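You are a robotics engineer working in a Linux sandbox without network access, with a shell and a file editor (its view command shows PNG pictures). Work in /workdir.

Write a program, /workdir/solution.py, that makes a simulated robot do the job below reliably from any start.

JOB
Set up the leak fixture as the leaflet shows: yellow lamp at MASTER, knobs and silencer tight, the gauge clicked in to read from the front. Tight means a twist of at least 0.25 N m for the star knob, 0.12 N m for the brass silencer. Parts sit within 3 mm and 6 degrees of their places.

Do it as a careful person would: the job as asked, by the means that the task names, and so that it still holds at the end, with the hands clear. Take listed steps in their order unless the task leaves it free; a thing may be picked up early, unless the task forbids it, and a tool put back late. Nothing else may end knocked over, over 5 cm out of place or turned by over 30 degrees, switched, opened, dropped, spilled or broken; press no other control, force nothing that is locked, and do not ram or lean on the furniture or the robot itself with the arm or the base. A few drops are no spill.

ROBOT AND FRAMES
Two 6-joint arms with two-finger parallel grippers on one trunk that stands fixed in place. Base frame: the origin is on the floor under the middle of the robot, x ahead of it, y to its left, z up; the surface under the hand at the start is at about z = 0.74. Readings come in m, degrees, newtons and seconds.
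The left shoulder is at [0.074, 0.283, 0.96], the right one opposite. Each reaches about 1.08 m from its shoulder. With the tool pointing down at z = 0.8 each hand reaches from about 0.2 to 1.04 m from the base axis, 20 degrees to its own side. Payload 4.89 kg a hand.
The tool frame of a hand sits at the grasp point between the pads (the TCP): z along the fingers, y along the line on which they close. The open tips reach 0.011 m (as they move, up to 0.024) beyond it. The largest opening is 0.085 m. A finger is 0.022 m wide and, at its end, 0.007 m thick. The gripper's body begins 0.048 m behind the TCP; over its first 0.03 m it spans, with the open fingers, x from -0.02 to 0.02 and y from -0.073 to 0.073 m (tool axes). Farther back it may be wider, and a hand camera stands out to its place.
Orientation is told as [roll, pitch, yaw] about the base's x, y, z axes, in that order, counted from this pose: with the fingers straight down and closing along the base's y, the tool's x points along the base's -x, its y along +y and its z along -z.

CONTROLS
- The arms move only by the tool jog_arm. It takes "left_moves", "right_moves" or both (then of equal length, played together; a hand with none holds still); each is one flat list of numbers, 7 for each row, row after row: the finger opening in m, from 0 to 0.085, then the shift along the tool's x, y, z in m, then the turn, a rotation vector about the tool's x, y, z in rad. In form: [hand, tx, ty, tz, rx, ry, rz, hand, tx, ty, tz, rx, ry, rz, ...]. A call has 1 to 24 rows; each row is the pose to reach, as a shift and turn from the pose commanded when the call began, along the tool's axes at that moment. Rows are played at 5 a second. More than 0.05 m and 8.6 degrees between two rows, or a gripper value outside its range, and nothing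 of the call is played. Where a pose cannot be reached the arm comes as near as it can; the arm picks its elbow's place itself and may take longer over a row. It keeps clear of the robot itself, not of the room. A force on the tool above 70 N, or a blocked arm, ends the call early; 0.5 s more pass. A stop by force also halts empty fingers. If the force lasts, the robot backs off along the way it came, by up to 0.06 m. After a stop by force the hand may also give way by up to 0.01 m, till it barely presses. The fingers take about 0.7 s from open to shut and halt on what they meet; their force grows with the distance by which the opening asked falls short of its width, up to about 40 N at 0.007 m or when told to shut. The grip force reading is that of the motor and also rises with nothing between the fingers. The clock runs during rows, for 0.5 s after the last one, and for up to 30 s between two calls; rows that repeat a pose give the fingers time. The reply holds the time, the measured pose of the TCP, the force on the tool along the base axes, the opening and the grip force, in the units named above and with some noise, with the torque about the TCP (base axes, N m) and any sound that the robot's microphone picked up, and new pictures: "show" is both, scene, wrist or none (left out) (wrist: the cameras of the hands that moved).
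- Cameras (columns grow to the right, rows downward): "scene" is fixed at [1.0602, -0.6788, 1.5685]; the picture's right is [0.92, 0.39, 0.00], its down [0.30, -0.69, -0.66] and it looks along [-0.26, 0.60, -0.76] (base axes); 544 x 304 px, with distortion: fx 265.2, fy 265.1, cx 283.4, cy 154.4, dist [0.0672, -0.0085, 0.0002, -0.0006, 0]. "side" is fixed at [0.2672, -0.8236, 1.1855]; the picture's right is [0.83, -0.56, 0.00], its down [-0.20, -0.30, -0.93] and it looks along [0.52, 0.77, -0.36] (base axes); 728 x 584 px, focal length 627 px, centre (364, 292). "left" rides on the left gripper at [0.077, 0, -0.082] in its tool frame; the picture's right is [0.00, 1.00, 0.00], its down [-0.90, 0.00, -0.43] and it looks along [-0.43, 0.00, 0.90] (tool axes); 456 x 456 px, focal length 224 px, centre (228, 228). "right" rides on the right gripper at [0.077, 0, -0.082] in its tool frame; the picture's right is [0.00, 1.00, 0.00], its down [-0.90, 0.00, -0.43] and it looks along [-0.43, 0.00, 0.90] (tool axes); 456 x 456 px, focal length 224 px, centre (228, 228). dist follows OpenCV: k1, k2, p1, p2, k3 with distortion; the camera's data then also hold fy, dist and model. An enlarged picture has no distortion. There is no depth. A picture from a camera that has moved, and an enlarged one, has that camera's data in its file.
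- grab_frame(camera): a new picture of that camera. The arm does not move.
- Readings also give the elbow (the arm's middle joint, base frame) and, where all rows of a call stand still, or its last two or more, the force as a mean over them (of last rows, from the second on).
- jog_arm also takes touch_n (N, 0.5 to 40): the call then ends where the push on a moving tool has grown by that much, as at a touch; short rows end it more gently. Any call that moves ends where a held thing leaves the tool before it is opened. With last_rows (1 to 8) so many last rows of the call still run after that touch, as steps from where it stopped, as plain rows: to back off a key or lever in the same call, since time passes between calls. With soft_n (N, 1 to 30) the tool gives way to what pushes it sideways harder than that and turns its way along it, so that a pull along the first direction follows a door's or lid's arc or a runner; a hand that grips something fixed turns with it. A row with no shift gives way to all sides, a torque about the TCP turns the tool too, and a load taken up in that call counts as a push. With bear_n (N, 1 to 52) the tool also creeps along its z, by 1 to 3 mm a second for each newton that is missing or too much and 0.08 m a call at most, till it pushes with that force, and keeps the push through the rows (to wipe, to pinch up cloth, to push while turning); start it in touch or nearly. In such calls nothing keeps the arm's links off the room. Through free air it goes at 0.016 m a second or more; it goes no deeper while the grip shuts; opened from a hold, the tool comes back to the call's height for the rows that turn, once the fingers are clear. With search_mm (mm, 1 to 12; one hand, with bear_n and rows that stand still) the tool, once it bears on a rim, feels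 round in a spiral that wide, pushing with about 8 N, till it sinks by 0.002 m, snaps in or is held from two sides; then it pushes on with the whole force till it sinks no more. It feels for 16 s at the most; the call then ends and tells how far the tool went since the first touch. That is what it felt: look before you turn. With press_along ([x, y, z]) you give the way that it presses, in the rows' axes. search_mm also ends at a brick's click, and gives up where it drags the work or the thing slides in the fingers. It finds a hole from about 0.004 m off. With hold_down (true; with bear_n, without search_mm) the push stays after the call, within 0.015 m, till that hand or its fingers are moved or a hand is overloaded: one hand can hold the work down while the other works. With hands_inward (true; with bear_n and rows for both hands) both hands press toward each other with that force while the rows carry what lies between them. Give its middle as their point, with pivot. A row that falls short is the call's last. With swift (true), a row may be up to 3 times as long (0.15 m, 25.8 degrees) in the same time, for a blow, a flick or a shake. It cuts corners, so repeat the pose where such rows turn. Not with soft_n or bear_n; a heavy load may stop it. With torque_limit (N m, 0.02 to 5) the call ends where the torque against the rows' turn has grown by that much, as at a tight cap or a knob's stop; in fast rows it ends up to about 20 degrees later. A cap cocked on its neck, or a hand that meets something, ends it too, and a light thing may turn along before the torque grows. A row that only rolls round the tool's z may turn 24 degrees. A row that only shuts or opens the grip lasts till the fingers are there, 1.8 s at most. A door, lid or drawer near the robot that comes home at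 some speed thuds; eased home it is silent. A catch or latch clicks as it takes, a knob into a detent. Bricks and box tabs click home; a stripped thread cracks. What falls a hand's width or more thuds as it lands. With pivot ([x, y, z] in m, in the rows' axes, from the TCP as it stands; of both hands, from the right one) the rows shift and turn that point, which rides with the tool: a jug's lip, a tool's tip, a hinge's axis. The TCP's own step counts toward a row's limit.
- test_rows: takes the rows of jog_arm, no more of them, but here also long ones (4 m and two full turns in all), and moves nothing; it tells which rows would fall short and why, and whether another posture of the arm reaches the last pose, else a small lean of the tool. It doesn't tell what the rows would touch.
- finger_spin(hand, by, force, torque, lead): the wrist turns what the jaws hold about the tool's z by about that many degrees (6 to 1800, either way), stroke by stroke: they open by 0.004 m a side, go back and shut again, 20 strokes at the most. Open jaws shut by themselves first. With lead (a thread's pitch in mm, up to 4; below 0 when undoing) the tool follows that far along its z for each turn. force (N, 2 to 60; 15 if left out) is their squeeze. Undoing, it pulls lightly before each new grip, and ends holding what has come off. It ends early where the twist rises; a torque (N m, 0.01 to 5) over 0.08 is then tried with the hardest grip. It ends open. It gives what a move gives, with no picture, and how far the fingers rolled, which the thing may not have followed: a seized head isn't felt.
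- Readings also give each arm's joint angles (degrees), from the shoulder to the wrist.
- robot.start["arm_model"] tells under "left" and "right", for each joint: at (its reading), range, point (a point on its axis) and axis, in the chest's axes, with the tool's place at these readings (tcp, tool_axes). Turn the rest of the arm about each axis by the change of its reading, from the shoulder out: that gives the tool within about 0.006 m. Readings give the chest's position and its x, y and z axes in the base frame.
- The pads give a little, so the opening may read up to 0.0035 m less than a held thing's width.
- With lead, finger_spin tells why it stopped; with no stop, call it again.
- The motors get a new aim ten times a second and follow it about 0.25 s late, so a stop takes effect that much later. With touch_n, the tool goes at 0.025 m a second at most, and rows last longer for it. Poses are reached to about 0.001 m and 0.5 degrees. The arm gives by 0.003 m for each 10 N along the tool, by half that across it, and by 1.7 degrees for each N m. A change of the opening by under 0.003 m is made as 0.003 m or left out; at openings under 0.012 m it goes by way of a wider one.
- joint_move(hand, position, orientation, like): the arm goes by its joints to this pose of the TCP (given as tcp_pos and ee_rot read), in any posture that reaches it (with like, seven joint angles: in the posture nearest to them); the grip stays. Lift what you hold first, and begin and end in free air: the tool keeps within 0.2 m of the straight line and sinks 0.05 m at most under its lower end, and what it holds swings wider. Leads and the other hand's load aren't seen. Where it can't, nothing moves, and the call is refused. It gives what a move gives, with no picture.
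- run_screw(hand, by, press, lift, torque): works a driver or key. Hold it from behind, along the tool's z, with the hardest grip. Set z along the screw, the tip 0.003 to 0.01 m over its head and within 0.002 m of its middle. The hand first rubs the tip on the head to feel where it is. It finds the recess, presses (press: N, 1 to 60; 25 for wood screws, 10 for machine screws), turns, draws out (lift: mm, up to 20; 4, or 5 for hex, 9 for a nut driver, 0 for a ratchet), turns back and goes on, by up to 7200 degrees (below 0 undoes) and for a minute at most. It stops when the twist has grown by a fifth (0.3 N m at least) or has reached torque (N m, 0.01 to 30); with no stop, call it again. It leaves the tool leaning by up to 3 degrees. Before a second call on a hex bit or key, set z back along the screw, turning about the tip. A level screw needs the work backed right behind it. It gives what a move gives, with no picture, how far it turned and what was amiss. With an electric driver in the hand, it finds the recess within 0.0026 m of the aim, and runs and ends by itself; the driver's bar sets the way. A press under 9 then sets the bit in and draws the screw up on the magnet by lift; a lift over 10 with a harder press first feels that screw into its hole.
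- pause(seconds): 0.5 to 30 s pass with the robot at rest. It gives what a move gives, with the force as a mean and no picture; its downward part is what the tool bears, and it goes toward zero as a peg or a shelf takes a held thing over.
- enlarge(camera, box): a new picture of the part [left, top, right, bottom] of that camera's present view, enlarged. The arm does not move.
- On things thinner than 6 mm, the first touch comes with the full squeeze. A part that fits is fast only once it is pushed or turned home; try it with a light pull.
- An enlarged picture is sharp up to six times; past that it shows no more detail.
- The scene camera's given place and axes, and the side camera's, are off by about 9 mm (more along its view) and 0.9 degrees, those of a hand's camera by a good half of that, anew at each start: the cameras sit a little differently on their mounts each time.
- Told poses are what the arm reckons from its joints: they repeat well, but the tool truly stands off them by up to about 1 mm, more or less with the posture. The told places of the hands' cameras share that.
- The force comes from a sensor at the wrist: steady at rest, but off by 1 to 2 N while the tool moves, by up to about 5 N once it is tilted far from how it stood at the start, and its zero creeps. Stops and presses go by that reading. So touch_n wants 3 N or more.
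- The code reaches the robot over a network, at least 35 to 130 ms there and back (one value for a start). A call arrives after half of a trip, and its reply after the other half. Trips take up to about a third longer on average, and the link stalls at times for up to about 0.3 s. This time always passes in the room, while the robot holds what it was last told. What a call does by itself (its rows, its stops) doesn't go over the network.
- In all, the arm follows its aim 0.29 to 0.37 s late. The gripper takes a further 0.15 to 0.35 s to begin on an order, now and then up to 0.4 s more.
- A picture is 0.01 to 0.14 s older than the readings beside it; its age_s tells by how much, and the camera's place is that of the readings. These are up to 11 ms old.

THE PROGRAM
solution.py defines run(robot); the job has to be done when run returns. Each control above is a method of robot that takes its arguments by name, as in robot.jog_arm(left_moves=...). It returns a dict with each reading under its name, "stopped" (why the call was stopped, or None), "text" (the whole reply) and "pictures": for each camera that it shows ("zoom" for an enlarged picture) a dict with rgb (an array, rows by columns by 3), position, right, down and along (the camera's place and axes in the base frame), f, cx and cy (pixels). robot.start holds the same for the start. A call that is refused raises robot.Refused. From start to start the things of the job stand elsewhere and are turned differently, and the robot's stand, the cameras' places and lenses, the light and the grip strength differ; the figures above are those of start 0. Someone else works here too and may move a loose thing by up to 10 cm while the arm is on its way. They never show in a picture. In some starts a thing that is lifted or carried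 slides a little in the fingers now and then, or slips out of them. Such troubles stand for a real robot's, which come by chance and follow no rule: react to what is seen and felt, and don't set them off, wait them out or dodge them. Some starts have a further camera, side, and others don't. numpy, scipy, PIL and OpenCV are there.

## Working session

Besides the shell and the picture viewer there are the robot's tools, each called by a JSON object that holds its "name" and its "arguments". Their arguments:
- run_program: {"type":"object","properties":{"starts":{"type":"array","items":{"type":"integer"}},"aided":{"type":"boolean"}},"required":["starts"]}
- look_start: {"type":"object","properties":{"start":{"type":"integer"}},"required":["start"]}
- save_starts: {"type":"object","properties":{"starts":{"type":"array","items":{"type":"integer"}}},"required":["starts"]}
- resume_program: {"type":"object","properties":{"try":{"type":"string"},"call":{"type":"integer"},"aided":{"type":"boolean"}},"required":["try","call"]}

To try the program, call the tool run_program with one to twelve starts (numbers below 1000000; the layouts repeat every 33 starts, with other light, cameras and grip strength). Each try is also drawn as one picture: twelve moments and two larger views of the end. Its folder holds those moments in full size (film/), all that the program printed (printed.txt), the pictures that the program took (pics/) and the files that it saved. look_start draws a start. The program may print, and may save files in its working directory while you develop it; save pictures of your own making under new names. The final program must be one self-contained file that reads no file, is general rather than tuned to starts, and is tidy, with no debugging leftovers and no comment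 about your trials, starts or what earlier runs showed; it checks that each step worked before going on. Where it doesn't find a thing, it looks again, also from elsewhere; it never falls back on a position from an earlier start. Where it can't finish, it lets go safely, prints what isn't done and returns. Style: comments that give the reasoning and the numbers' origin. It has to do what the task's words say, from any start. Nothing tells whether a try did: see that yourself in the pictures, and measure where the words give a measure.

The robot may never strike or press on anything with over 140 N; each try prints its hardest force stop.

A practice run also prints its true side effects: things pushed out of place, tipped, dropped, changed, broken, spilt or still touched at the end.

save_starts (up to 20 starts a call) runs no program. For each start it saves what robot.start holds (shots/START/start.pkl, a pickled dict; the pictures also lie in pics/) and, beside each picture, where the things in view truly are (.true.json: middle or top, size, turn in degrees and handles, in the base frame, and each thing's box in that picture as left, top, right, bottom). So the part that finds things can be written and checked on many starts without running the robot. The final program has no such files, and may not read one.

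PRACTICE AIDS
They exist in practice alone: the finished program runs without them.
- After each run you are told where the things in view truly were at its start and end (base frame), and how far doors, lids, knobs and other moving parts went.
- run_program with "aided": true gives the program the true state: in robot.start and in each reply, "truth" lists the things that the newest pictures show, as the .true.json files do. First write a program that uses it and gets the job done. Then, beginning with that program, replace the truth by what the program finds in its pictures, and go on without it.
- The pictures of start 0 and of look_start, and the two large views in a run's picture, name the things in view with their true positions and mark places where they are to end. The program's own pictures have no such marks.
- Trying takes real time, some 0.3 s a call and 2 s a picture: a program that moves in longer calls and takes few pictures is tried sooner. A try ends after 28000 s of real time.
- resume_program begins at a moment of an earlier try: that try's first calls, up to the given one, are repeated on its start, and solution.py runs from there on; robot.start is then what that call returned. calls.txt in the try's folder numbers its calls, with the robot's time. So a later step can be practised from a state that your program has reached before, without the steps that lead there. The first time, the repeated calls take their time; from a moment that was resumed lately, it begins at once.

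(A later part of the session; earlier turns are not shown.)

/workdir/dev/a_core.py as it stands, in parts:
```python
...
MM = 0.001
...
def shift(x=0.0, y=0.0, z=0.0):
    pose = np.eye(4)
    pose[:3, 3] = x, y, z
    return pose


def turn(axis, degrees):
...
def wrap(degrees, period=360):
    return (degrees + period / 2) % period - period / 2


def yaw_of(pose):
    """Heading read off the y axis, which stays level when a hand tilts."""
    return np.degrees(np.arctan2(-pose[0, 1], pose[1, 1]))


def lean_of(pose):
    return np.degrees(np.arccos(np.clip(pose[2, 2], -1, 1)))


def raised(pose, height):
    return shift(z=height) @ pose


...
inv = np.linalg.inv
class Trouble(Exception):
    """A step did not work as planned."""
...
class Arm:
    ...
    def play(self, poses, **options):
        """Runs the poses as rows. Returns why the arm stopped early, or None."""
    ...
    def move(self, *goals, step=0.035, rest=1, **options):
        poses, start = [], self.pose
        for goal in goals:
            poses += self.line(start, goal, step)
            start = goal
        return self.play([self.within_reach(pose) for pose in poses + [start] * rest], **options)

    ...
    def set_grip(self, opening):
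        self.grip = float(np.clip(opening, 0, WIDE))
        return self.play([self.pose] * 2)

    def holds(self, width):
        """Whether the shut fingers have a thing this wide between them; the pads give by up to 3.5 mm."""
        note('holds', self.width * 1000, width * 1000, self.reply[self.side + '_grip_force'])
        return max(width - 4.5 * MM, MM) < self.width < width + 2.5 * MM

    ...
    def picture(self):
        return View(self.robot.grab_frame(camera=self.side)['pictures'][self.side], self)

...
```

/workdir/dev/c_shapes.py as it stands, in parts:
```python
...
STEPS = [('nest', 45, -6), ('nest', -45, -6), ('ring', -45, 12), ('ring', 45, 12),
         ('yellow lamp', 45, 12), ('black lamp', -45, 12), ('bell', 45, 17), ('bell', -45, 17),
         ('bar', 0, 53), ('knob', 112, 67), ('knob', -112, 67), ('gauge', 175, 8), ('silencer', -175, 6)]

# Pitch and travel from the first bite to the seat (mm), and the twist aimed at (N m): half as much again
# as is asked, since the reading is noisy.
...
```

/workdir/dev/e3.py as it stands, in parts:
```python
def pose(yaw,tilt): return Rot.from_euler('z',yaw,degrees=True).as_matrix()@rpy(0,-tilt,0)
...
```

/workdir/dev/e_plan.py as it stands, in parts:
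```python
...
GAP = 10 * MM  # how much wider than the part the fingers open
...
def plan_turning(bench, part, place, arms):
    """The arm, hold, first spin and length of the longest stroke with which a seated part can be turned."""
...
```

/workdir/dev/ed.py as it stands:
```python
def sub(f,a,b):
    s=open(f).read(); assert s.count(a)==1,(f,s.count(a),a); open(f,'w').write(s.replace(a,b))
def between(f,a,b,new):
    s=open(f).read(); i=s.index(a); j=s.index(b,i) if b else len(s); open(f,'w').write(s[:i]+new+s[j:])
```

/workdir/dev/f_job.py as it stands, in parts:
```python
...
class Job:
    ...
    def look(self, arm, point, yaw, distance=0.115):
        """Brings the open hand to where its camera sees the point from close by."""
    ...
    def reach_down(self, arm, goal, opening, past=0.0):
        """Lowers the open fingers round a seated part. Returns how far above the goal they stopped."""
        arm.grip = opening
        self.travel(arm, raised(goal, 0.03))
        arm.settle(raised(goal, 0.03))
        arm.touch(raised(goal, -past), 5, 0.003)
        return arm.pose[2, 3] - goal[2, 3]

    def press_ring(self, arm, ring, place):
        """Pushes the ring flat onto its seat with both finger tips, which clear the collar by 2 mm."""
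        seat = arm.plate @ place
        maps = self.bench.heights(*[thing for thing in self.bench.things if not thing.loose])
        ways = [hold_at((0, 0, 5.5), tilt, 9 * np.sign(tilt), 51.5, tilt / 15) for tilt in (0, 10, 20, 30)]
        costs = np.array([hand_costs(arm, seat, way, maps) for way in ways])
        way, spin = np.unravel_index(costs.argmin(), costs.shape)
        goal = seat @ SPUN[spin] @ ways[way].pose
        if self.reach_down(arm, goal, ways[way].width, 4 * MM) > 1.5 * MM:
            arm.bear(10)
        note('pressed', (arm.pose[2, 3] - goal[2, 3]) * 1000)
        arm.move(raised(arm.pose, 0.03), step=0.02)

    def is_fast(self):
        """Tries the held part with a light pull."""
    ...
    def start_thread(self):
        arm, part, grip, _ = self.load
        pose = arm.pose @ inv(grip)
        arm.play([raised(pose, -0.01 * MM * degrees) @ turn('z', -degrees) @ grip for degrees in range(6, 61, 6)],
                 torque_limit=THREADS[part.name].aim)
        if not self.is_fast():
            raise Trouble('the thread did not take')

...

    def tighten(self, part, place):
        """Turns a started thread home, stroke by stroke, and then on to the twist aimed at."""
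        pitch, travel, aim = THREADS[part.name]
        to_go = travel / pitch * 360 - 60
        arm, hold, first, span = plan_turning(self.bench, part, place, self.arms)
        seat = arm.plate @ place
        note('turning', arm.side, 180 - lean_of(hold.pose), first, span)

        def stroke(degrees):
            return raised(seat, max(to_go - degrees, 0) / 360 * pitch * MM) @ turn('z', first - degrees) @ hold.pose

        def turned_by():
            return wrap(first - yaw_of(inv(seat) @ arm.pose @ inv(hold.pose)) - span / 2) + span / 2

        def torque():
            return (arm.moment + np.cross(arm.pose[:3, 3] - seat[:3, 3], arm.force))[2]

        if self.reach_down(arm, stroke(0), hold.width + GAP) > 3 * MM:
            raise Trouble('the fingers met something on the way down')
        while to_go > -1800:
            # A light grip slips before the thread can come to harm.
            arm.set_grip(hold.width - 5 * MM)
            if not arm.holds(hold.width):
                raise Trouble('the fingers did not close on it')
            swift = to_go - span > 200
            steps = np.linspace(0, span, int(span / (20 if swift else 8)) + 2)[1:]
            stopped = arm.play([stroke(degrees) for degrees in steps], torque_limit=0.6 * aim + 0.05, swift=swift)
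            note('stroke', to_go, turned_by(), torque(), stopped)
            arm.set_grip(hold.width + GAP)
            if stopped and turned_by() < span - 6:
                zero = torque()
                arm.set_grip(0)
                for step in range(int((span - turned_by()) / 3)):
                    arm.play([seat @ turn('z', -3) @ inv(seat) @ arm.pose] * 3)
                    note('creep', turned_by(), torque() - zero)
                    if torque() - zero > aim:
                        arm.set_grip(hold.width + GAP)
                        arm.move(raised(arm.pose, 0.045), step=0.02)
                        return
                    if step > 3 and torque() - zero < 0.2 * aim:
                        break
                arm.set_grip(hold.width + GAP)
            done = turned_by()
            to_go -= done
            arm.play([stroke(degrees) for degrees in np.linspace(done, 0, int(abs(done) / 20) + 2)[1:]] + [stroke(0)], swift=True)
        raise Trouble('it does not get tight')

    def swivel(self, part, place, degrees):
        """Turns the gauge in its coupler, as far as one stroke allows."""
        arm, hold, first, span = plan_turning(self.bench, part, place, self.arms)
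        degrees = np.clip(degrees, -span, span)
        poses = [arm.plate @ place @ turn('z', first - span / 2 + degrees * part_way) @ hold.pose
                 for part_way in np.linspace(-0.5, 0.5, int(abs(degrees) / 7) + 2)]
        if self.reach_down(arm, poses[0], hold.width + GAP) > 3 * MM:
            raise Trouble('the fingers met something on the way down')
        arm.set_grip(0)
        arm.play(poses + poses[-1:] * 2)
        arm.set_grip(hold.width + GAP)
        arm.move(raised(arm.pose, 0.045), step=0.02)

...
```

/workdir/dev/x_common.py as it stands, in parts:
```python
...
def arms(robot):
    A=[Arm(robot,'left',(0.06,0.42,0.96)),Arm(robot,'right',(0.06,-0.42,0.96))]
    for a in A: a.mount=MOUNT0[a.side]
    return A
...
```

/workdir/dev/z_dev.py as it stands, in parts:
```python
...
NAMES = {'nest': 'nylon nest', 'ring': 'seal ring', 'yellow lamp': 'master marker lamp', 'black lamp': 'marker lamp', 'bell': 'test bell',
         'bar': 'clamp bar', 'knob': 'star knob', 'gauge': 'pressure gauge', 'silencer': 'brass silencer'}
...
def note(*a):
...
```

```bash
cd /workdir; cut -c1-220 runs/019_start0/printed.txt | head -90
```

```text
t: 810.5
left_tcp_pos: [0.5995, 0.4498, 1.0401]
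left_ee_rot: [0.0, -0.3, -0.1]
left_contact_force: [0.1, 0.5, 0.0]
left_moment: [-0.08, 0.0, 0.0]
left_width: 0.0476
left_grip_force: 0.0
left_joint angles: [-17.5, 5.9, 0.0, 99.0, 105.2, 89.9, -17.6]
left_elbow: [0.1039, 0.4258, 1.3831]
right_tcp_pos: [0.8905, -0.228, 0.8459]
right_ee_rot: [0.3, 19.9, -79.6]
right_contact_force: [-0.6, -0.3, 0.4]
right_moment: [0.01, -0.06, -0.03]
right_width: 0.0316
right_grip_force: 0.1
right_joint angles: [-1.6, 58.5, 0.0, 46.5, 101.0, 70.5, 77.4]
right_elbow: [0.4221, -0.4229, 1.1819]
right joints allow a turn about the tool's z of: [90.0, -250.0]
chest position: [0.0, -0.0001, 0.9601]
chest axes: [[1.0, 0.0, 0.0], [0.0, 1.0, 0.0], [0.0, 0.0, 1.0]]
true yaw -90.0
free -0.001 [-0.08 -0.14  0.  ] [-0.42 -0.15  1.67] 
free 0.019 [-0.1  -0.05  0.02] [-0.46 -0.16  1.67] 
free -0.001 [-0.07 -0.12  0.  ] [-0.43 -0.18  1.7 ] 
free 0.009 [-0.07 -0.1   0.01] [-0.45 -0.17  1.68] 
shut -0.013 [-0.04 -0.18 -0.02] [2.44 1.72 1.77] 0.0211
shut -0.013 [-0.03 -0.18 -0.02] [2.36 1.73 1.79] 0.0211
shut -0.003 [ 0.01 -0.18 -0.01] [2.4  1.75 1.77] 0.0211
(-90.0, [0.89, -0.225, 0.787])
step 0 -49.3 0.407 0.357 [-0.03 -0.22  0.4 ] [ 0.01 -0.23  0.35] [2.9  1.65 1.84] 21.1 
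step 1 -51.1 0.355 0.315 [ 0.04 -0.2   0.35] [ 0.07 -0.16  0.31] [1.67 1.71 1.45] 21.1 
step 2 -53.5 0.353 0.272 [ 0.05 -0.14  0.35] [ 0.04 -0.14  0.27] [-1.95  2.4   1.74] 21.1 (-90.0, [0.89, -0.225, 0.787])
step 3 -55.5 0.357 0.337 [ 0.04 -0.14  0.35] [ 0.02 -0.14  0.33] [1.87 3.21 1.51] 21.6 
step 4 -57.6 0.308 0.258 [-0.05 -0.09  0.3 ] [-0.1  -0.06  0.25] [3.9  1.97 1.81] 21.6 
step 5 -59.6 0.208 0.156 [ 0.09 -0.3   0.2 ] [ 0.09 -0.25  0.15] [1.26 3.44 1.54] 21.6 (-90.0, [0.89, -0.225, 0.787])
step 6 -61.4 0.247 0.198 [-0.07 -0.06  0.24] [-0.07 -0.07  0.19] [2.51 3.34 1.9 ] 21.6 
step 7 -63.6 0.255 0.185 [-0.09 -0.13  0.25] [-0.03 -0.15  0.18] [1.55 3.57 1.66] 21.6 
step 8 -66.0 0.195 0.186 [-0.14 -0.1   0.19] [-0.14 -0.04  0.18] [2.26 3.52 1.46] 21.1 (-90.0, [0.89, -0.225, 0.787])
step 9 -67.8 0.132 0.122 [-0.01 -0.04  0.13] [-0.02 -0.03  0.12] [-0.71  2.46  1.4 ] 21.1 
step 10 -69.7 0.101 0.061 [-0.04 -0.06  0.1 ] [-0.07 -0.05  0.06] [-1.32  2.58  1.77] 21.1 
step 11 -71.8 0.09 0.079 [-0.06 -0.08  0.09] [-0.07 -0.06  0.08] [ 0.03 -0.72  1.21] 21.1 (-90.0, [0.89, -0.225, 0.787])
step 12 -73.7 0.181 0.17 [-0.08 -0.04  0.18] [-0.08 -0.05  0.17] [-0.18  0.44  1.56] 20.9 
step 13 -75.8 0.3 0.22 [ 0.02 -0.07  0.3 ] [ 0.   -0.08  0.22] [-0.08 -0.04  1.34] 20.9 
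step 14 -77.3 0.37 0.31 [-0.09 -0.03  0.37] [-0.07  0.01  0.31] [ 0.31 -0.14  1.46] 21.1 (-90.0, [0.89, -0.225, 0.787])
step 15 -79.2 0.411 0.431 [-0.03 -0.12  0.41] [-0.02 -0.09  0.43] [0.1  0.6  1.41] 21.1 
step 16 -81.2 0.339 0.29 [ 0.03 -0.07  0.34] [ 0.02 -0.07  0.29] [ 0.04 -0.3   1.17] 21.1 
step 17 -83.2 0.33 0.381 [ 0.01 -0.08  0.33] [ 0.01 -0.05  0.38] [0.31 0.66 1.21] 21.1 (-90.0, [0.89, -0.225, 0.787])
step 18 -85.5 0.31 0.321 [-0.03 -0.02  0.31] [-0.07  0.    0.32] [0.48 0.03 1.65] 21.6 
step 19 -87.6 0.34 0.28 [ 0.01 -0.05  0.34] [ 0.01 -0.04  0.28] [ 0.2  -0.27  1.34] 21.6 
step 20 -89.6 0.322 0.281 [-0.02 -0.03  0.32] [-0.02 -0.09  0.28] [0.47 0.53 0.88] 21.6 (-90.0, [0.89, -0.225, 0.787])
step 21 -91.8 0.279 0.269 [-0.04 -0.07  0.28] [-0.05 -0.07  0.27] [-0.25 -0.17  1.  ] 21.6 
step 22 -93.7 0.241 0.24 [-0.03 -0.07  0.24] [ 0.   -0.09  0.24] [0.1  0.32 1.12] 21.6 
step 23 -95.6 0.221 0.2 [ 0.01 -0.03  0.22] [-0.02 -0.05  0.2 ] [ 0.08 -0.01  1.  ] 21.6 (-90.0, [0.89, -0.225, 0.787])
(-90.0, [0.89, -0.225, 0.787])
[898.0] turning right 0.00 90 168 
[915.5] stroke 1610.40 167.81 0.05 None 
[924.5] stroke 1442.29 167.81 0.05 None 
[933.9] stroke 1274.38 167.51 0.06 None 
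[942.9] stroke 1106.98 167.71 0.06 None 
[952.7] stroke 939.07 167.71 0.05 None 
[962.8] stroke 771.27 168.01 0.06 None 
[971.9] stroke 603.26 168.01 0.04 None 
[980.9] stroke 435.15 168.01 0.07 None 
[992.2] stroke 266.95 168.01 0.06 None 
[1004.5] stroke 98.84 167.91 0.08 None 
[1016.5] stroke -69.17 167.91 0.07 None 
[1028.5] stroke -237.17 167.91 0.07 None 
[1040.8] stroke -405.18 168.01 0.07 None 
   [1052.5] right p=[ 893.5 -163.7  862.5] w=35.6 gf=19.0 F=[ 0.5 -0.2  0.8] M=[ 0.01  0.06 -0.23] stop=stopped in row 17 (right hand): the torque grew by the amount asked; the commanded pose is heard=None
[1052.5] stroke -573.29 122.51 -0.23 stopped in row 17 (right hand): the torque grew by the amoun 
[1057.1] creep 124.51 0.27 
[1058.5] creep 127.51 0.20 
[1059.8] creep 130.51 0.32 
[1061.1] creep 133.31 0.48 
true yaw 62.0
free 0.02 [ 0.01 -0.04  0.02] [-0.1   0.06  0.91] 
free 0.02 [ 0.04 -0.02  0.02] [-0.13  0.07  0.88] 
free 0.02 [-0.02 -0.04  0.02] [-0.14  0.07  0.89] 
free 0.02 [ 0.02 -0.01  0.02] [-0.1   0.07  0.93] 
shut 0.01 [-0.04  0.59  0.01] [-0.26  0.16  2.09] 0.0368
shut 0.09 [-0.02 -0.19  0.09] [-0.05  0.38  1.87] 0.0368
shut -0.07 [-0.06  0.01 -0.07] [-0.21  0.17  1.8 ] 0.0368
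(62.0, [0.89, -0.162, 0.841])
step 0 88.2 0.41 0.31 [0.01 0.46 0.41] [-0.12  0.1   0.31] [0.21 0.13 1.48] 36.8 
step 1 86.1 0.48 0.32 [ 0.   -0.47  0.48] [-0.02  0.31  0.32] [-0.16  0.09  1.43] 36.8 
step 2 84.4 0.48 0.27 [-0.03 -0.46  0.48] [0.01 0.6  0.27] [-0.16  0.06  1.64] 36.8 (59.0, [0.89, -0.162, 0.841])
step 3 82.2 0.56 0.28 [-0.01  0.24  0.56] [-0.04 -0.39  0.28] [0.69 0.72 1.32] 36.8 
step 4 80.0 0.49 0.2 [0.   0.31 0.49] [0.06 0.68 0.2 ] [0.27 0.15 1.21] 36.4 
step 5 78.1 0.46 0.14 [-0.02  0.38  0.46] [ 0.04 -0.65  0.14] [0.21 0.24 1.34] 36.4 (57.0, [0.89, -0.162, 0.841])
step 6 75.8 0.19 0.17 [ 0.07 -0.43  0.19] [0.01 0.38 0.17] [0.02 0.09 1.32] 36.4 
```

```bash
cd /workdir/dev; python3 - <<'E'
from ed import *
f='f_job.py'
between(f,'    def tighten(self, part, place):','    def swivel(','''    def tighten(self, part, place):
        """Turns a started thread home, stroke by stroke, and then on till it is tight."""
        pitch, travel, tight = THREADS[part.name]
        arm, hold, first, span = plan_turning(self.bench, part, place, self.arms)
        seat, to_go = arm.plate @ place, travel / pitch * 360 - 60
        note('turning', arm.side, 180 - lean_of(hold.pose), first, span)

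        def stroke(degrees):
            return raised(seat, max(to_go - degrees, 0) / 360 * pitch * MM) @ turn('z', first - degrees) @ hold.pose

        def turned_by():
            return wrap(first - yaw_of(inv(seat) @ arm.pose @ inv(hold.pose)) - span / 2) + span / 2

        def torque():
            return (arm.moment + np.cross(arm.pose[:3, 3] - seat[:3, 3], arm.force))[2]

        def gets_tight():
            """Turns on in small steps with the hardest grip. The reading jitters by up to 0.15 N m,
            so four steps have to show a third more twist than is asked."""
            zero, twists = torque(), []
            arm.set_grip(0)
            while turned_by() < span - 3 and (len(twists) < 5 or max(twists[-3:]) > tight / 2) and len(twists) < 40:
                arm.play([seat @ turn('z', -3) @ inv(seat) @ arm.pose] * 3)
                twists.append(torque() - zero)
                note('creep', turned_by(), twists[-1])
                if sum(value > 1.33 * tight for value in twists) == 4:
                    break
            arm.set_grip(hold.width + GAP)
            return sum(value > 1.33 * tight for value in twists) == 4

        if self.reach_down(arm, stroke(0), hold.width + GAP) > 3 * MM:
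            raise Trouble('the fingers met something on the way down')
        while to_go > -1800:
            # Fast strokes take a light grip, which slips before the thread can come to harm.
            swift = to_go - span > 100
            arm.set_grip(hold.width - 5 * MM if to_go > 0 else 0)
            if not arm.holds(hold.width):
                raise Trouble('the fingers did not close on it')
            steps = np.linspace(0, span, int(span / (20 if swift else 8)) + 2)[1:]
            stopped = arm.play([stroke(degrees) for degrees in steps], torque_limit=tight / 2 + 0.09, swift=swift)
            note('stroke', to_go, turned_by(), torque(), stopped)
            arm.set_grip(hold.width + GAP)
            if stopped and turned_by() < span - 15 and gets_tight():
                arm.move(raised(arm.pose, 0.045), step=0.02)
                return
            done = turned_by()
            to_go -= max(done, 20)
            arm.play([stroke(degrees) for degrees in np.linspace(done, 0, int(abs(done) / 20) + 2)[1:]] + [stroke(0)], swift=True)
        raise Trouble('it does not get tight')

''')
sub(f,"torque_limit=THREADS[part.name].aim)","torque_limit=1.5 * THREADS[part.name].tight)")
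sub(f,'''        note('pressed', (arm.pose[2, 3] - goal[2, 3]) * 1000)
''','''        note('pressed', (arm.pose[2, 3] - goal[2, 3]) * 1000)
        if arm.pose[2, 3] > goal[2, 3] + 3 * MM:
            raise Trouble('it does not go down onto its seat')
''')
f='c_shapes.py'
between(f,'# Pitch and travel',None,'''# Pitch and travel from the first bite to the seat (mm), and the twist that counts as tight (N m).
Thread = namedtuple('Thread', 'pitch travel tight')
THREADS = {'knob': Thread(1.25, 5.8, 0.25), 'silencer': Thread(1.25, 3.6, 0.12)}
''')
E
cat > probe.py <<'E'
def probe(job, part, place, steps, d=2):
    arm, hold, first, span = plan_turning(job.bench, part, place, job.arms)
    seat = arm.plate @ place
    def torque(): return (arm.moment + np.cross(arm.pose[:3, 3] - seat[:3, 3], arm.force))[2]
    def truth():
        arm.picture()
        c = [t for t in TRUTH[0] if t['name'] == NAMES[part.name]]
        return min(c, key=lambda t: np.linalg.norm(t['centre'] - seat[:3, 3]))['yaw']
    job.look(arm, seat[:3, 3], 0, 0.09)
    y0 = truth()
    first -= wrap(first - y0, 60) % 60
    job.reach_down(arm, seat @ turn('z', first) @ hold.pose, hold.width + GAP)
    zero = torque(); arm.set_grip(hold.width - 6 * MM); out = [f'yaw {y0} shut {truth()} w {arm.width} T {torque() - zero:.2f}']
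    for k in range(steps):
        arm.play([seat @ turn('z', -d) @ inv(seat) @ arm.pose] * 3)
        out.append(f'{torque() - zero:.2f}@{truth()}')
    print('PROBE', part.name, *out)
    arm.set_grip(hold.width + GAP); arm.move(raised(arm.pose, 0.045), step=0.02)
_withdraw = Job.withdraw
def withdraw(job):
    for name, y, z in STEPS:
        if name in THREADS:
            place = shift(0, y * MM, z * MM)
            part = min(job.bench.things, key=lambda t: np.linalg.norm(t.pose[:3, 3] - (job.arms[0].plate @ place)[:3, 3]))
            if part.name == name: probe(job, part, place, 6)
    _withdraw(job)
Job.withdraw = withdraw
E
./mk probe.py
```

```text
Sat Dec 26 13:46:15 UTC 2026
```

{"name": "run_program", "arguments": {"starts": [15,5,6,7], "aided": true}}

```text
start 15: the program ran to its end; ended at 1405 s after 757 calls; force stops 0; side effects: none; picture: runs/020_start15/film.png
truly, at the start (base frame, m): nylon nest middle [0.767, 0.177, 0.755], turned -83.0 degrees; seal ring middle [0.758, -0.399, 0.754], turned -94.0 degrees; master marker lamp middle [0.714, -0.185, 0.753], turned -30.0 degrees; test bell middle [0.787, 0.268, 0.758], turned -169.0 degrees; nylon nest middle [0.657, -0.087, 0.755], turned 92.0 degrees; seal ring middle [0.751, -0.489, 0.754], turned -94.0 degrees; marker lamp middle [0.752, -0.117, 0.753], turned 43.0 degrees; test bell middle [0.733, 0.019, 0.758], turned 23.0 degrees; clamp bar middle [0.562, -0.281, 0.747], turned 92.0 degrees; star knob middle [0.838, -0.445, 0.752], turned -77.0 degrees; star knob middle [0.858, -0.514, 0.752], turned -119.0 degrees; pressure gauge middle [0.946, 0.252, 0.767], turned -2.0 degrees; brass silencer middle [0.911, 0.133, 0.751], turned 0.0 degrees
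truly, at the end (base frame, m): nylon nest middle [0.89, -0.055, 0.77], turned -77.0 degrees; seal ring middle [0.89, -0.055, 0.776], turned -93.0 degrees; master marker lamp middle [0.89, -0.054, 0.787], turned 1.0 degrees; test bell middle [0.89, -0.054, 0.797], turned 167.0 degrees; nylon nest middle [0.89, -0.145, 0.77], turned 116.0 degrees; seal ring middle [0.891, -0.145, 0.776], turned -40.0 degrees; marker lamp middle [0.89, -0.145, 0.787], turned 67.0 degrees; test bell middle [0.89, -0.145, 0.797], turned 29.0 degrees; clamp bar middle [0.89, -0.101, 0.822], turned -90.0 degrees; star knob middle [0.89, 0.012, 0.841], turned 126.0 degrees; star knob middle [0.89, -0.212, 0.841], turned 61.0 degrees; pressure gauge middle [0.89, 0.075, 0.791], turned -89.0 degrees; brass silencer middle [0.89, -0.275, 0.787], turned -16.0 degrees; seal rest middle [0.754, -0.444, 0.746], turned -94.0 degrees
-0.01 -0.01] stop=stopped in row 23 (right hand): the force on the tool changed by as much as was asked; the heard=None
[1154.8] inspect silencer [ 0.6594 -0.0008  0.7396] [ 0.6584 -0.0008  0.74  ] 9.19 0.00 1.00 | truth-believed [-0.2  0.8  0.4] yaw -111.0 tilt 0
[1154.8] leg 6.68 right 27.19 0.00 False 
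[1158.1] hover silencer [ 0.2 -0.   0. ] -0.20 1.00 | truth-believed [0.6 0.8 0. ] yaw -111.0 tilt 0
[1174.8] in hand silencer [ 1.2  0.7 -0.6] 0.76 0.97 1.56 | truth-believed [ 1.  -0.7  0.4] yaw -17.0 tilt 0
[1177.0] in hand silencer [-0.1  0.  -0.6] 0.28 0.95 0.44 | truth-believed [-0.7 -0.6  0.9] yaw -16.0 tilt 1
   [1181.1] right p=[ 889.2 -275.   803.3] w=20.9 gf=26.4 F=[ 3.9  2.5 -0.8] M=[-0.1   0.02  0.  ] stop=stopped in row 5 (right hand): the force on the tool changed by as much as was asked; the  heard=None
[1181.1] above its depth 0.41 
[1181.1] above its depth 0.41 
   [1185.4] right p=[ 889.3 -274.8  803.1] w=20.9 gf=27.0 F=[ 1.   0.3 -1. ] M=[-0.09 -0.01  0.01] stop=stopped in row 5 (right hand): the force on the tool changed by as much as was asked; the  heard=None
[1185.4] pull True 0.00 
[1189.6] turning right 10.00 312 84 
[1203.7] stroke 976.80 83.60 0.02 None 
[1211.2] stroke 893.20 84.08 -0.01 None 
[1218.5] stroke 809.12 84.10 0.00 None 
[1226.0] stroke 725.02 84.13 -0.00 None 
[1233.3] stroke 640.89 84.13 0.01 None 
[1240.5] stroke 556.76 83.90 0.01 None 
[1247.8] stroke 472.84 83.95 0.01 None 
[1255.5] stroke 388.79 83.95 0.03 None 
[1263.1] stroke 304.84 84.13 -0.00 None 
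[1270.2] stroke 220.70 83.90 0.02 None 
[1279.2] stroke 136.71 84.32 -0.00 None 
   [1287.3] right p=[ 889.6 -275.8  800.6] w=21.6 gf=16.5 F=[-0.1  3.4 -0.8] M=[ 0.    0.06 -0.07] stop=stopped in row 7 (right hand): the torque grew by the amount asked; the commanded pose is  heard=None
[1287.3] stroke 52.39 43.08 -0.07 stopped in row 7 (right hand): the torque grew by the amount 
[1291.7] creep 45.26 0.22 
[1293.0] creep 48.16 0.21 
[1294.3] creep 51.26 0.27 
[1295.5] creep 54.06 0.28 
[1300.9] check silencer [ 0.4  0.3 -0.6] [ 0.3 -0.4 44.7] 0.87 0 0.71 | truth-believed [ 0.  -0.5  0.8] yaw -16.0 tilt 0
The fixture is set up.
PROBE knob yaw 127.0 shut 127.0 w 0.0367 T 0.17 0.22@127.0 0.34@127.0 0.38@127.0 0.34@127.0 0.00@126.0 0.19@126.0
PROBE knob yaw 62.0 shut 62.0 w 0.0367 T -0.02 0.38@62.0 0.29@62.0 0.32@62.0 0.26@61.0 0.22@61.0 0.15@61.0
PROBE silencer yaw -16.0 shut -16.0 w 0.0216 T -0.00 0.17@-16.0 0.13@-16.0 0.07@-16.0 0.08@-16.0 0.06@-16.0 0.03@-16.0

start 5: the program ran to its end; ended at 1148 s after 611 calls; force stops 0; side effects: none; picture: runs/020_start5/film.png
truly, at the start (base frame, m): nylon nest middle [0.804, 0.342, 0.755], turned -137.0 degrees; seal ring middle [0.704, -0.175, 0.754], turned -52.0 degrees; master marker lamp middle [0.74, -0.037, 0.753], turned -101.0 degrees; test bell middle [0.786, 0.512, 0.758], turned -132.0 degrees; nylon nest middle [0.615, 0.314, 0.755], turned -73.0 degrees; seal ring middle [0.759, -0.247, 0.754], turned -52.0 degrees; marker lamp middle [0.775, 0.126, 0.753], turned -26.0 degrees; test bell middle [0.818, 0.242, 0.758], turned -80.0 degrees; clamp bar middle [0.633, 0.099, 0.747], turned 67.0 degrees; star knob middle [0.798, -0.363, 0.752], turned 164.0 degrees; star knob middle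 [0.911, -0.324, 0.752], turned 64.0 degrees; pressure gauge middle [1.01, 0.37, 0.767], turned -41.0 degrees; brass silencer middle [0.987, 0.311, 0.773], turned -111.0 degrees; seal rest middle [0.732, -0.211, 0.746], turned -52.0 degrees
truly, at the end (base frame, m): nylon nest middle [0.89, 0.045, 0.77], turned 173.0 degrees; seal ring middle [0.89, 0.045, 0.776], turned -35.0 degrees; master marker lamp middle [0.891, 0.045, 0.787], turned -118.0 degrees; test bell middle [0.891, 0.045, 0.797], turned 180.0 degrees; nylon nest middle [0.89, -0.045, 0.77], turned -113.0 degrees; seal ring middle [0.89, -0.046, 0.776], turned -31.0 degrees; marker lamp middle [0.89, -0.046, 0.787], turned -5.0 degrees; test bell middle [0.891, -0.045, 0.797], turned -122.0 degrees; clamp bar middle [0.89, 0.0, 0.822], turned 90.0 degrees; star knob middle [0.89, -0.112, 0.841], turned -25.0 degrees; star knob middle [0.89, 0.112, 0.841], turned -105.0 degrees; pressure gauge middle [0.89, 0.175, 0.791], turned -90.0 degrees; brass silencer middle [0.89, -0.175, 0.787], turned -32.0 degrees; seal rest middle [0.732, -0.211, 0.746], turned -52.0 degrees
 w=21.1 gf=36.0 F=[ 0.4 -1.3  1. ] M=[0.17 0.04 0.03] stop=stopped in row 8 (left hand): the force on the tool changed by as much as was asked; the c heard=None
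[905.9] inspect silencer [0.6598 0.     0.74  ] [ 0.66   -0.0003  0.74  ] -12.38 0.00 1.00 | truth-believed [-0.8 -0.  -0. ] yaw -132.0 tilt 0
[905.9] leg 6.63 right 23.62 0.00 False 
[909.7] hover silencer [ 0.  -0.1  0. ] 0.03 1.00 | truth-believed [-1.   0.3  0. ] yaw -132.0 tilt 0
[924.4] in hand silencer [-0.9  0.3 -2.4] 1.49 0.96 1.58 | truth-believed [ 0.1 -0.3 -0.5] yaw -36.0 tilt 1
[926.6] in hand silencer [-0.3  0.6 -0.4] 0.94 0.95 0.45 | truth-believed [ 1.5 -0.7  1.2] yaw -36.0 tilt 2
   [931.0] right p=[ 890.6 -175.7  804.4] w=21.6 gf=36.3 F=[-4.8  0.5 -0.7] M=[ 0.01 -0.05  0.  ] stop=stopped in row 6 (right hand): the force on the tool changed by as much as was asked; the  heard=None
[931.0] above its depth -1.68 
[931.0] above its depth -1.68 
   [935.3] right p=[ 889.8 -175.5  804.3] w=21.6 gf=35.9 F=[-1.4  0.4 -1.9] M=[ 0.01 -0.15  0.02] stop=stopped in row 6 (right hand): the force on the tool changed by as much as was asked; the  heard=None
[935.3] pull True 0.00 
[939.6] turning right 20.00 312 96 
[953.0] stroke 976.80 96.04 0.03 None 
[960.0] stroke 880.93 96.11 -0.03 None 
[966.5] stroke 784.86 96.11 0.00 None 
[973.3] stroke 688.69 96.07 0.03 None 
[979.8] stroke 592.62 96.31 0.03 None 
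[986.4] stroke 496.31 96.11 -0.02 None 
[993.9] stroke 399.90 95.94 0.01 None 
[1001.2] stroke 303.87 96.04 -0.02 None 
[1007.9] stroke 207.63 96.07 0.00 None 
[1016.5] stroke 111.36 96.07 0.03 None 
   [1024.9] right p=[ 888.8 -177.7  803.4] w=21.6 gf=17.5 F=[-0.2  0.2 -0.7] M=[-0.01 -0.17 -0.2 ] stop=stopped in row 10 (right hand): the torque grew by the amount asked; the commanded pose is heard=None
[1024.9] stroke 15.29 67.30 -0.20 stopped in row 10 (right hand): the torque grew by the amoun 
[1029.1] creep 69.24 0.39 
[1030.4] creep 71.84 0.44 
[1031.7] creep 74.94 0.31 
[1032.9] creep 78.14 0.34 
[1038.4] check silencer [-0.4 -0.9 -2.6] [ 1.  -1.  27.5] 0.83 0 0.67 | truth-believed [-0.2  0.4 -0.7] yaw -32.0 tilt 0
The fixture is set up.
PROBE knob yaw -105.0 shut -105.0 w 0.0367 T -0.08 0.37@-105.0 0.25@-105.0 0.30@-105.0 0.01@-105.0 0.20@-105.0 0.10@-105.0
PROBE knob yaw -24.0 shut -24.0 w 0.0367 T 0.05 0.34@-25.0 0.29@-25.0 0.30@-25.0 0.19@-25.0 0.22@-25.0 0.11@-25.0
PROBE silencer yaw -32.0 shut -32.0 w 0.0216 T 0.01 0.18@-32.0 0.17@-32.0 0.17@-32.0 0.05@-32.0 0.08@-32.0 0.11@-32.0

start 6: the program ran to its end; ended at 1273 s after 668 calls; force stops 0; side effects: none; picture: runs/020_start6/film.png
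truly, at the start (base frame, m): nylon nest middle [0.639, 0.296, 0.755], turned -146.0 degrees; seal ring middle [0.722, -0.288, 0.754], turned -90.0 degrees; master marker lamp middle [0.811, -0.148, 0.753], turned 5.0 degrees; test bell middle [0.778, 0.286, 0.758], turned -140.0 degrees; nylon nest middle [0.753, 0.187, 0.755], turned -126.0 degrees; seal ring middle [0.722, -0.378, 0.754], turned -90.0 degrees; marker lamp middle [0.754, 0.102, 0.753], turned -115.0 degrees; test bell middle [0.629, 0.103, 0.758], turned -154.0 degrees; clamp bar middle [0.716, -0.105, 0.747], turned -70.0 degrees; star knob middle [0.895, -0.334, 0.752], turned -50.0 degrees; star knob middle [0.949, -0.402, 0.752], turned 134.0 degrees; pressure gauge middle [0.891, 0.298, 0.767], turned 8.0 degrees; brass silencer middle [0.921, 0.242, 0.773], turned -62.0 degrees; seal rest middle [0.722, -0.333, 0.746], turned -90.0 degrees
truly, at the end (base frame, m): nylon nest middle [0.89, -0.005, 0.77], turned 165.0 degrees; seal ring middle [0.89, -0.005, 0.776], turned -37.0 degrees; master marker lamp middle [0.89, -0.006, 0.787], turned 30.0 degrees; test bell middle [0.89, -0.005, 0.797], turned -176.0 degrees; nylon nest middle [0.89, -0.095, 0.77], turned -101.0 degrees; seal ring middle [0.89, -0.096, 0.776], turned -61.0 degrees; marker lamp middle [0.89, -0.096, 0.787], turned -109.0 degrees; test bell middle [0.89, -0.096, 0.797], turned -157.0 degrees; clamp bar middle [0.89, -0.05, 0.822], turned 90.0 degrees; star knob middle [0.89, 0.062, 0.841], turned 139.0 degrees; star knob middle [0.89, -0.162, 0.841], turned -58.0 degrees; pressure gauge middle [0.89, 0.125, 0.791], turned -90.0 degrees; brass silencer middle [0.89, -0.225, 0.787], turned 7.0 degrees; seal rest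 middle [0.722, -0.333, 0.746], turned -90.0 degrees
.02] stop=stopped in row 8 (left hand): the force on the tool changed by as much as was asked; the c heard=None
[1012.5] inspect silencer [0.6603 0.     0.74  ] [ 0.6602 -0.0003  0.74  ] 36.09 0.00 0.84 | truth-believed [-0.2 -0.1  0. ] yaw -84.0 tilt 0
[1012.5] leg 7.01 right 24.09 0.00 False 
[1016.2] hover silencer [0.5 0.2 0. ] 0.05 0.87 | truth-believed [-0.2  0.3  0. ] yaw -84.0 tilt 0
[1033.3] in hand silencer [-1.3 -0.6 -0.6] 0.58 0.89 1.58 | truth-believed [ 0.2 -0.2  0.3] yaw 6.0 tilt 0
[1035.6] in hand silencer [-0.1  0.5 -0.6] 0.59 0.93 0.19 | truth-believed [1.6 0.1 0.7] yaw 6.0 tilt 0
   [1039.8] right p=[ 890.2 -225.8  803.7] w=20.9 gf=40.5 F=[-0.3 -0.2 -1.7] M=[0.05 0.04 0.  ] stop=stopped in row 4 (right hand): the force on the tool changed by as much as was asked; the  heard=None
[1039.8] above its depth 0.17 
[1039.8] above its depth 0.17 
   [1044.2] right p=[ 889.7 -225.8  803.4] w=20.9 gf=41.3 F=[-3.1  1.9 -1.2] M=[-0.01  0.06  0.01] stop=stopped in row 5 (right hand): the force on the tool changed by as much as was asked; the  heard=None
[1044.2] pull True 0.00 
[1049.0] turning right 10.00 132 84 
[1061.7] stroke 976.80 83.73 0.02 None 
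[1068.5] stroke 892.97 83.86 0.04 None 
[1075.9] stroke 808.99 83.61 0.04 None 
[1082.6] stroke 724.78 83.84 0.02 None 
[1089.5] stroke 640.93 84.35 0.03 None 
[1096.7] stroke 556.58 83.86 0.03 None 
[1103.2] stroke 472.62 83.63 0.02 None 
[1109.9] stroke 388.71 83.86 0.04 None 
[1116.6] stroke 304.74 84.11 0.04 None 
[1123.7] stroke 220.63 84.26 0.03 None 
[1131.6] stroke 136.27 84.28 0.02 None 
[1139.3] stroke 51.99 83.69 0.06 None 
   [1145.7] right p=[ 890.9 -227.3  801.3] w=20.9 gf=40.5 F=[1.  1.  0.1] M=[-0.04  0.06 -0.17] stop=stopped in row 3 (right hand): the torque grew by the amount asked; the commanded pose is  heard=None
[1145.7] stroke -31.72 14.21 -0.17 stopped in row 3 (right hand): the torque grew by the amount 
[1150.0] creep 16.41 0.26 
[1151.4] creep 19.61 0.23 
[1152.7] creep 22.31 0.36 
[1154.0] creep 25.31 0.49 
[1159.7] check silencer [-1.2  0.6 -0.8] [-1.1  0.1  7.7] 0.78 0 1.36 | truth-believed [-0.   1.2  0.1] yaw 7.0 tilt 0
The fixture is set up.
PROBE knob yaw 139.0 shut 139.0 w 0.0368 T 0.07 0.31@139.0 0.23@139.0 0.20@139.0 -0.07@139.0 0.07@139.0 0.02@139.0
PROBE knob yaw -58.0 shut -58.0 w 0.0368 T 0.00 0.28@-58.0 0.27@-58.0 0.24@-58.0 0.19@-58.0 0.17@-58.0 0.12@-58.0
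PROBE silencer yaw 7.0 shut 7.0 w 0.0215 T -0.01 0.09@7.0 0.07@7.0 0.09@7.0 0.03@7.0 0.05@7.0 0.03@7.0

start 7: the program ran to its end; ended at 1140 s after 613 calls; force stops 0; side effects: none; picture: runs/020_start7/film.png
truly, at the start (base frame, m): nylon nest middle [0.668, 0.409, 0.755], turned 147.0 degrees; seal ring middle [0.694, -0.249, 0.754], turned -81.0 degrees; master marker lamp middle [0.816, -0.28, 0.753], turned -155.0 degrees; test bell middle [0.681, 0.039, 0.758], turned 175.0 degrees; nylon nest middle [0.701, 0.212, 0.755], turned 121.0 degrees; seal ring middle [0.709, -0.338, 0.754], turned -81.0 degrees; marker lamp middle [0.804, -0.046, 0.753], turned 27.0 degrees; test bell middle [0.774, 0.353, 0.758], turned 108.0 degrees; clamp bar middle [0.688, -0.109, 0.747], turned -179.0 degrees; star knob middle [0.834, -0.427, 0.752], turned -119.0 degrees; star knob middle [0.949, -0.454, 0.752], turned -67.0 degrees; pressure gauge middle [0.88, 0.278, 0.767], turned -25.0 degrees; brass silencer middle [0.875, 0.214, 0.773], turned -95.0 degrees; seal rest middle [0.702, -0.293, 0.746], turned -81.0 degrees; fittings holder middle [0.878, 0.25, 0.75], turned -95.0 degrees
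truly, at the end (base frame, m): nylon nest middle [0.89, -0.005, 0.77], turned 86.0 degrees; seal ring middle [0.89, -0.004, 0.776], turned -35.0 degrees; master marker lamp middle [0.89, -0.005, 0.787], turned -144.0 degrees; test bell middle [0.889, -0.095, 0.797], turned -179.0 degrees; nylon nest middle [0.89, -0.095, 0.77], turned 126.0 degrees; seal ring middle [0.889, -0.095, 0.776], turned -40.0 degrees; marker lamp middle [0.889, -0.095, 0.787], turned 51.0 degrees; test bell middle [0.89, -0.004, 0.797], turned 66.0 degrees; clamp bar middle [0.891, -0.05, 0.822], turned -90.0 degrees; star knob middle [0.89, 0.062, 0.841], turned 80.0 degrees; star knob middle [0.89, -0.162, 0.841], turned 113.0 degrees; pressure gauge middle [0.89, 0.125, 0.791], turned -90.0 degrees; brass silencer middle [0.89, -0.225, 0.787], turned -18.0 degrees; seal rest middle [0.702, -0.293, 0.746], turned -81.0 degrees; fittings holder middle [0.878, 0.25, 0.75], turned -95.0 degrees
d [-1.6  0.9  0.1] yaw -113.0 tilt 0
   [870.4] left p=[ 6.602e+02 -3.000e-01  7.713e+02] w=21.6 gf=28.2 F=[0.3 0.4 0.8] M=[-0.05 -0.02  0.  ] stop=stopped in row 8 (left hand): the force on the tool changed by as much as was asked; the c heard=None
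[887.6] inspect silencer [ 0.6601 -0.0004  0.7399] [0.6596 0.0018 0.74  ] 6.17 0.00 1.00 | truth-believed [-1.2  1.3  0.1] yaw -114.0 tilt 0
[887.6] leg 6.65 right 24.17 0.00 False 
[891.4] hover silencer [ 0.2 -0.2  0. ] -0.16 0.93 | truth-believed [-0.6 -0.8  0. ] yaw -114.0 tilt 0
[908.5] in hand silencer [ 0.2 -0.3  0.5] 1.10 0.97 0.53 | truth-believed [-0.4 -1.3  0.7] yaw -17.0 tilt 0
   [913.0] right p=[ 890.5 -223.4  803.5] w=20.8 gf=28.7 F=[0.5 0.8 0.6] M=[-0.03  0.07 -0.01] stop=stopped in row 6 (right hand): the force on the tool changed by as much as was asked; the  heard=None
[913.0] above its depth -0.76 
[913.0] above its depth -0.76 
   [917.3] right p=[ 891.  -223.4  803.3] w=20.8 gf=28.6 F=[-0.2  0.3 -1.4] M=[-0.04  0.08  0.03] stop=stopped in row 5 (right hand): the force on the tool changed by as much as was asked; the  heard=None
[917.3] pull True 0.00 
[921.6] turning right 20.00 312 96 
[935.4] stroke 976.80 96.16 0.01 None 
[942.2] stroke 880.64 96.15 0.01 None 
[949.5] stroke 784.25 95.86 -0.01 None 
[956.9] stroke 688.30 95.76 -0.00 None 
[964.2] stroke 592.37 95.96 -0.01 None 
[971.3] stroke 496.32 95.99 0.01 None 
[978.6] stroke 400.23 96.19 0.01 None 
[986.3] stroke 304.04 96.09 -0.04 None 
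[993.6] stroke 207.95 95.99 -0.01 None 
[1002.5] stroke 111.85 95.62 -0.01 None 
[1011.3] stroke 16.23 95.79 0.10 None 
   [1018.4] right p=[ 891.8 -226.1  803.5] w=20.8 gf=28.8 F=[-1.   1.2 -0.9] M=[-0.02  0.04 -0.15] stop=stopped in row 3 (right hand): the torque grew by the amount asked; the commanded pose is  heard=None
[1018.4] stroke -79.56 14.22 -0.15 stopped in row 3 (right hand): the torque grew by the amount 
[1022.9] creep 16.26 0.24 
[1024.2] creep 19.29 0.29 
[1025.5] creep 22.49 0.19 
[1026.8] creep 25.03 0.23 
[1032.7] check silencer [0.  0.9 1.7] [ 0.3 -0.1 40.5] 0.75 0 0.39 | truth-believed [-0.9 -1.2 -1.2] yaw -18.0 tilt 0
The fixture is set up.
PROBE knob yaw 81.0 shut 81.0 w 0.0368 T 0.03 0.29@80.0 0.24@80.0 0.19@80.0 0.23@80.0 0.18@80.0 0.10@80.0
PROBE knob yaw 114.0 shut 114.0 w 0.0368 T -0.06 0.28@113.0 0.25@113.0 0.25@113.0 0.19@113.0 0.15@113.0 0.11@113.0
PROBE silencer yaw -18.0 shut -18.0 w 0.0216 T -0.02 0.13@-18.0 0.08@-18.0 0.09@-18.0 0.09@-18.0 0.03@-18.0 0.06@-18.0
```

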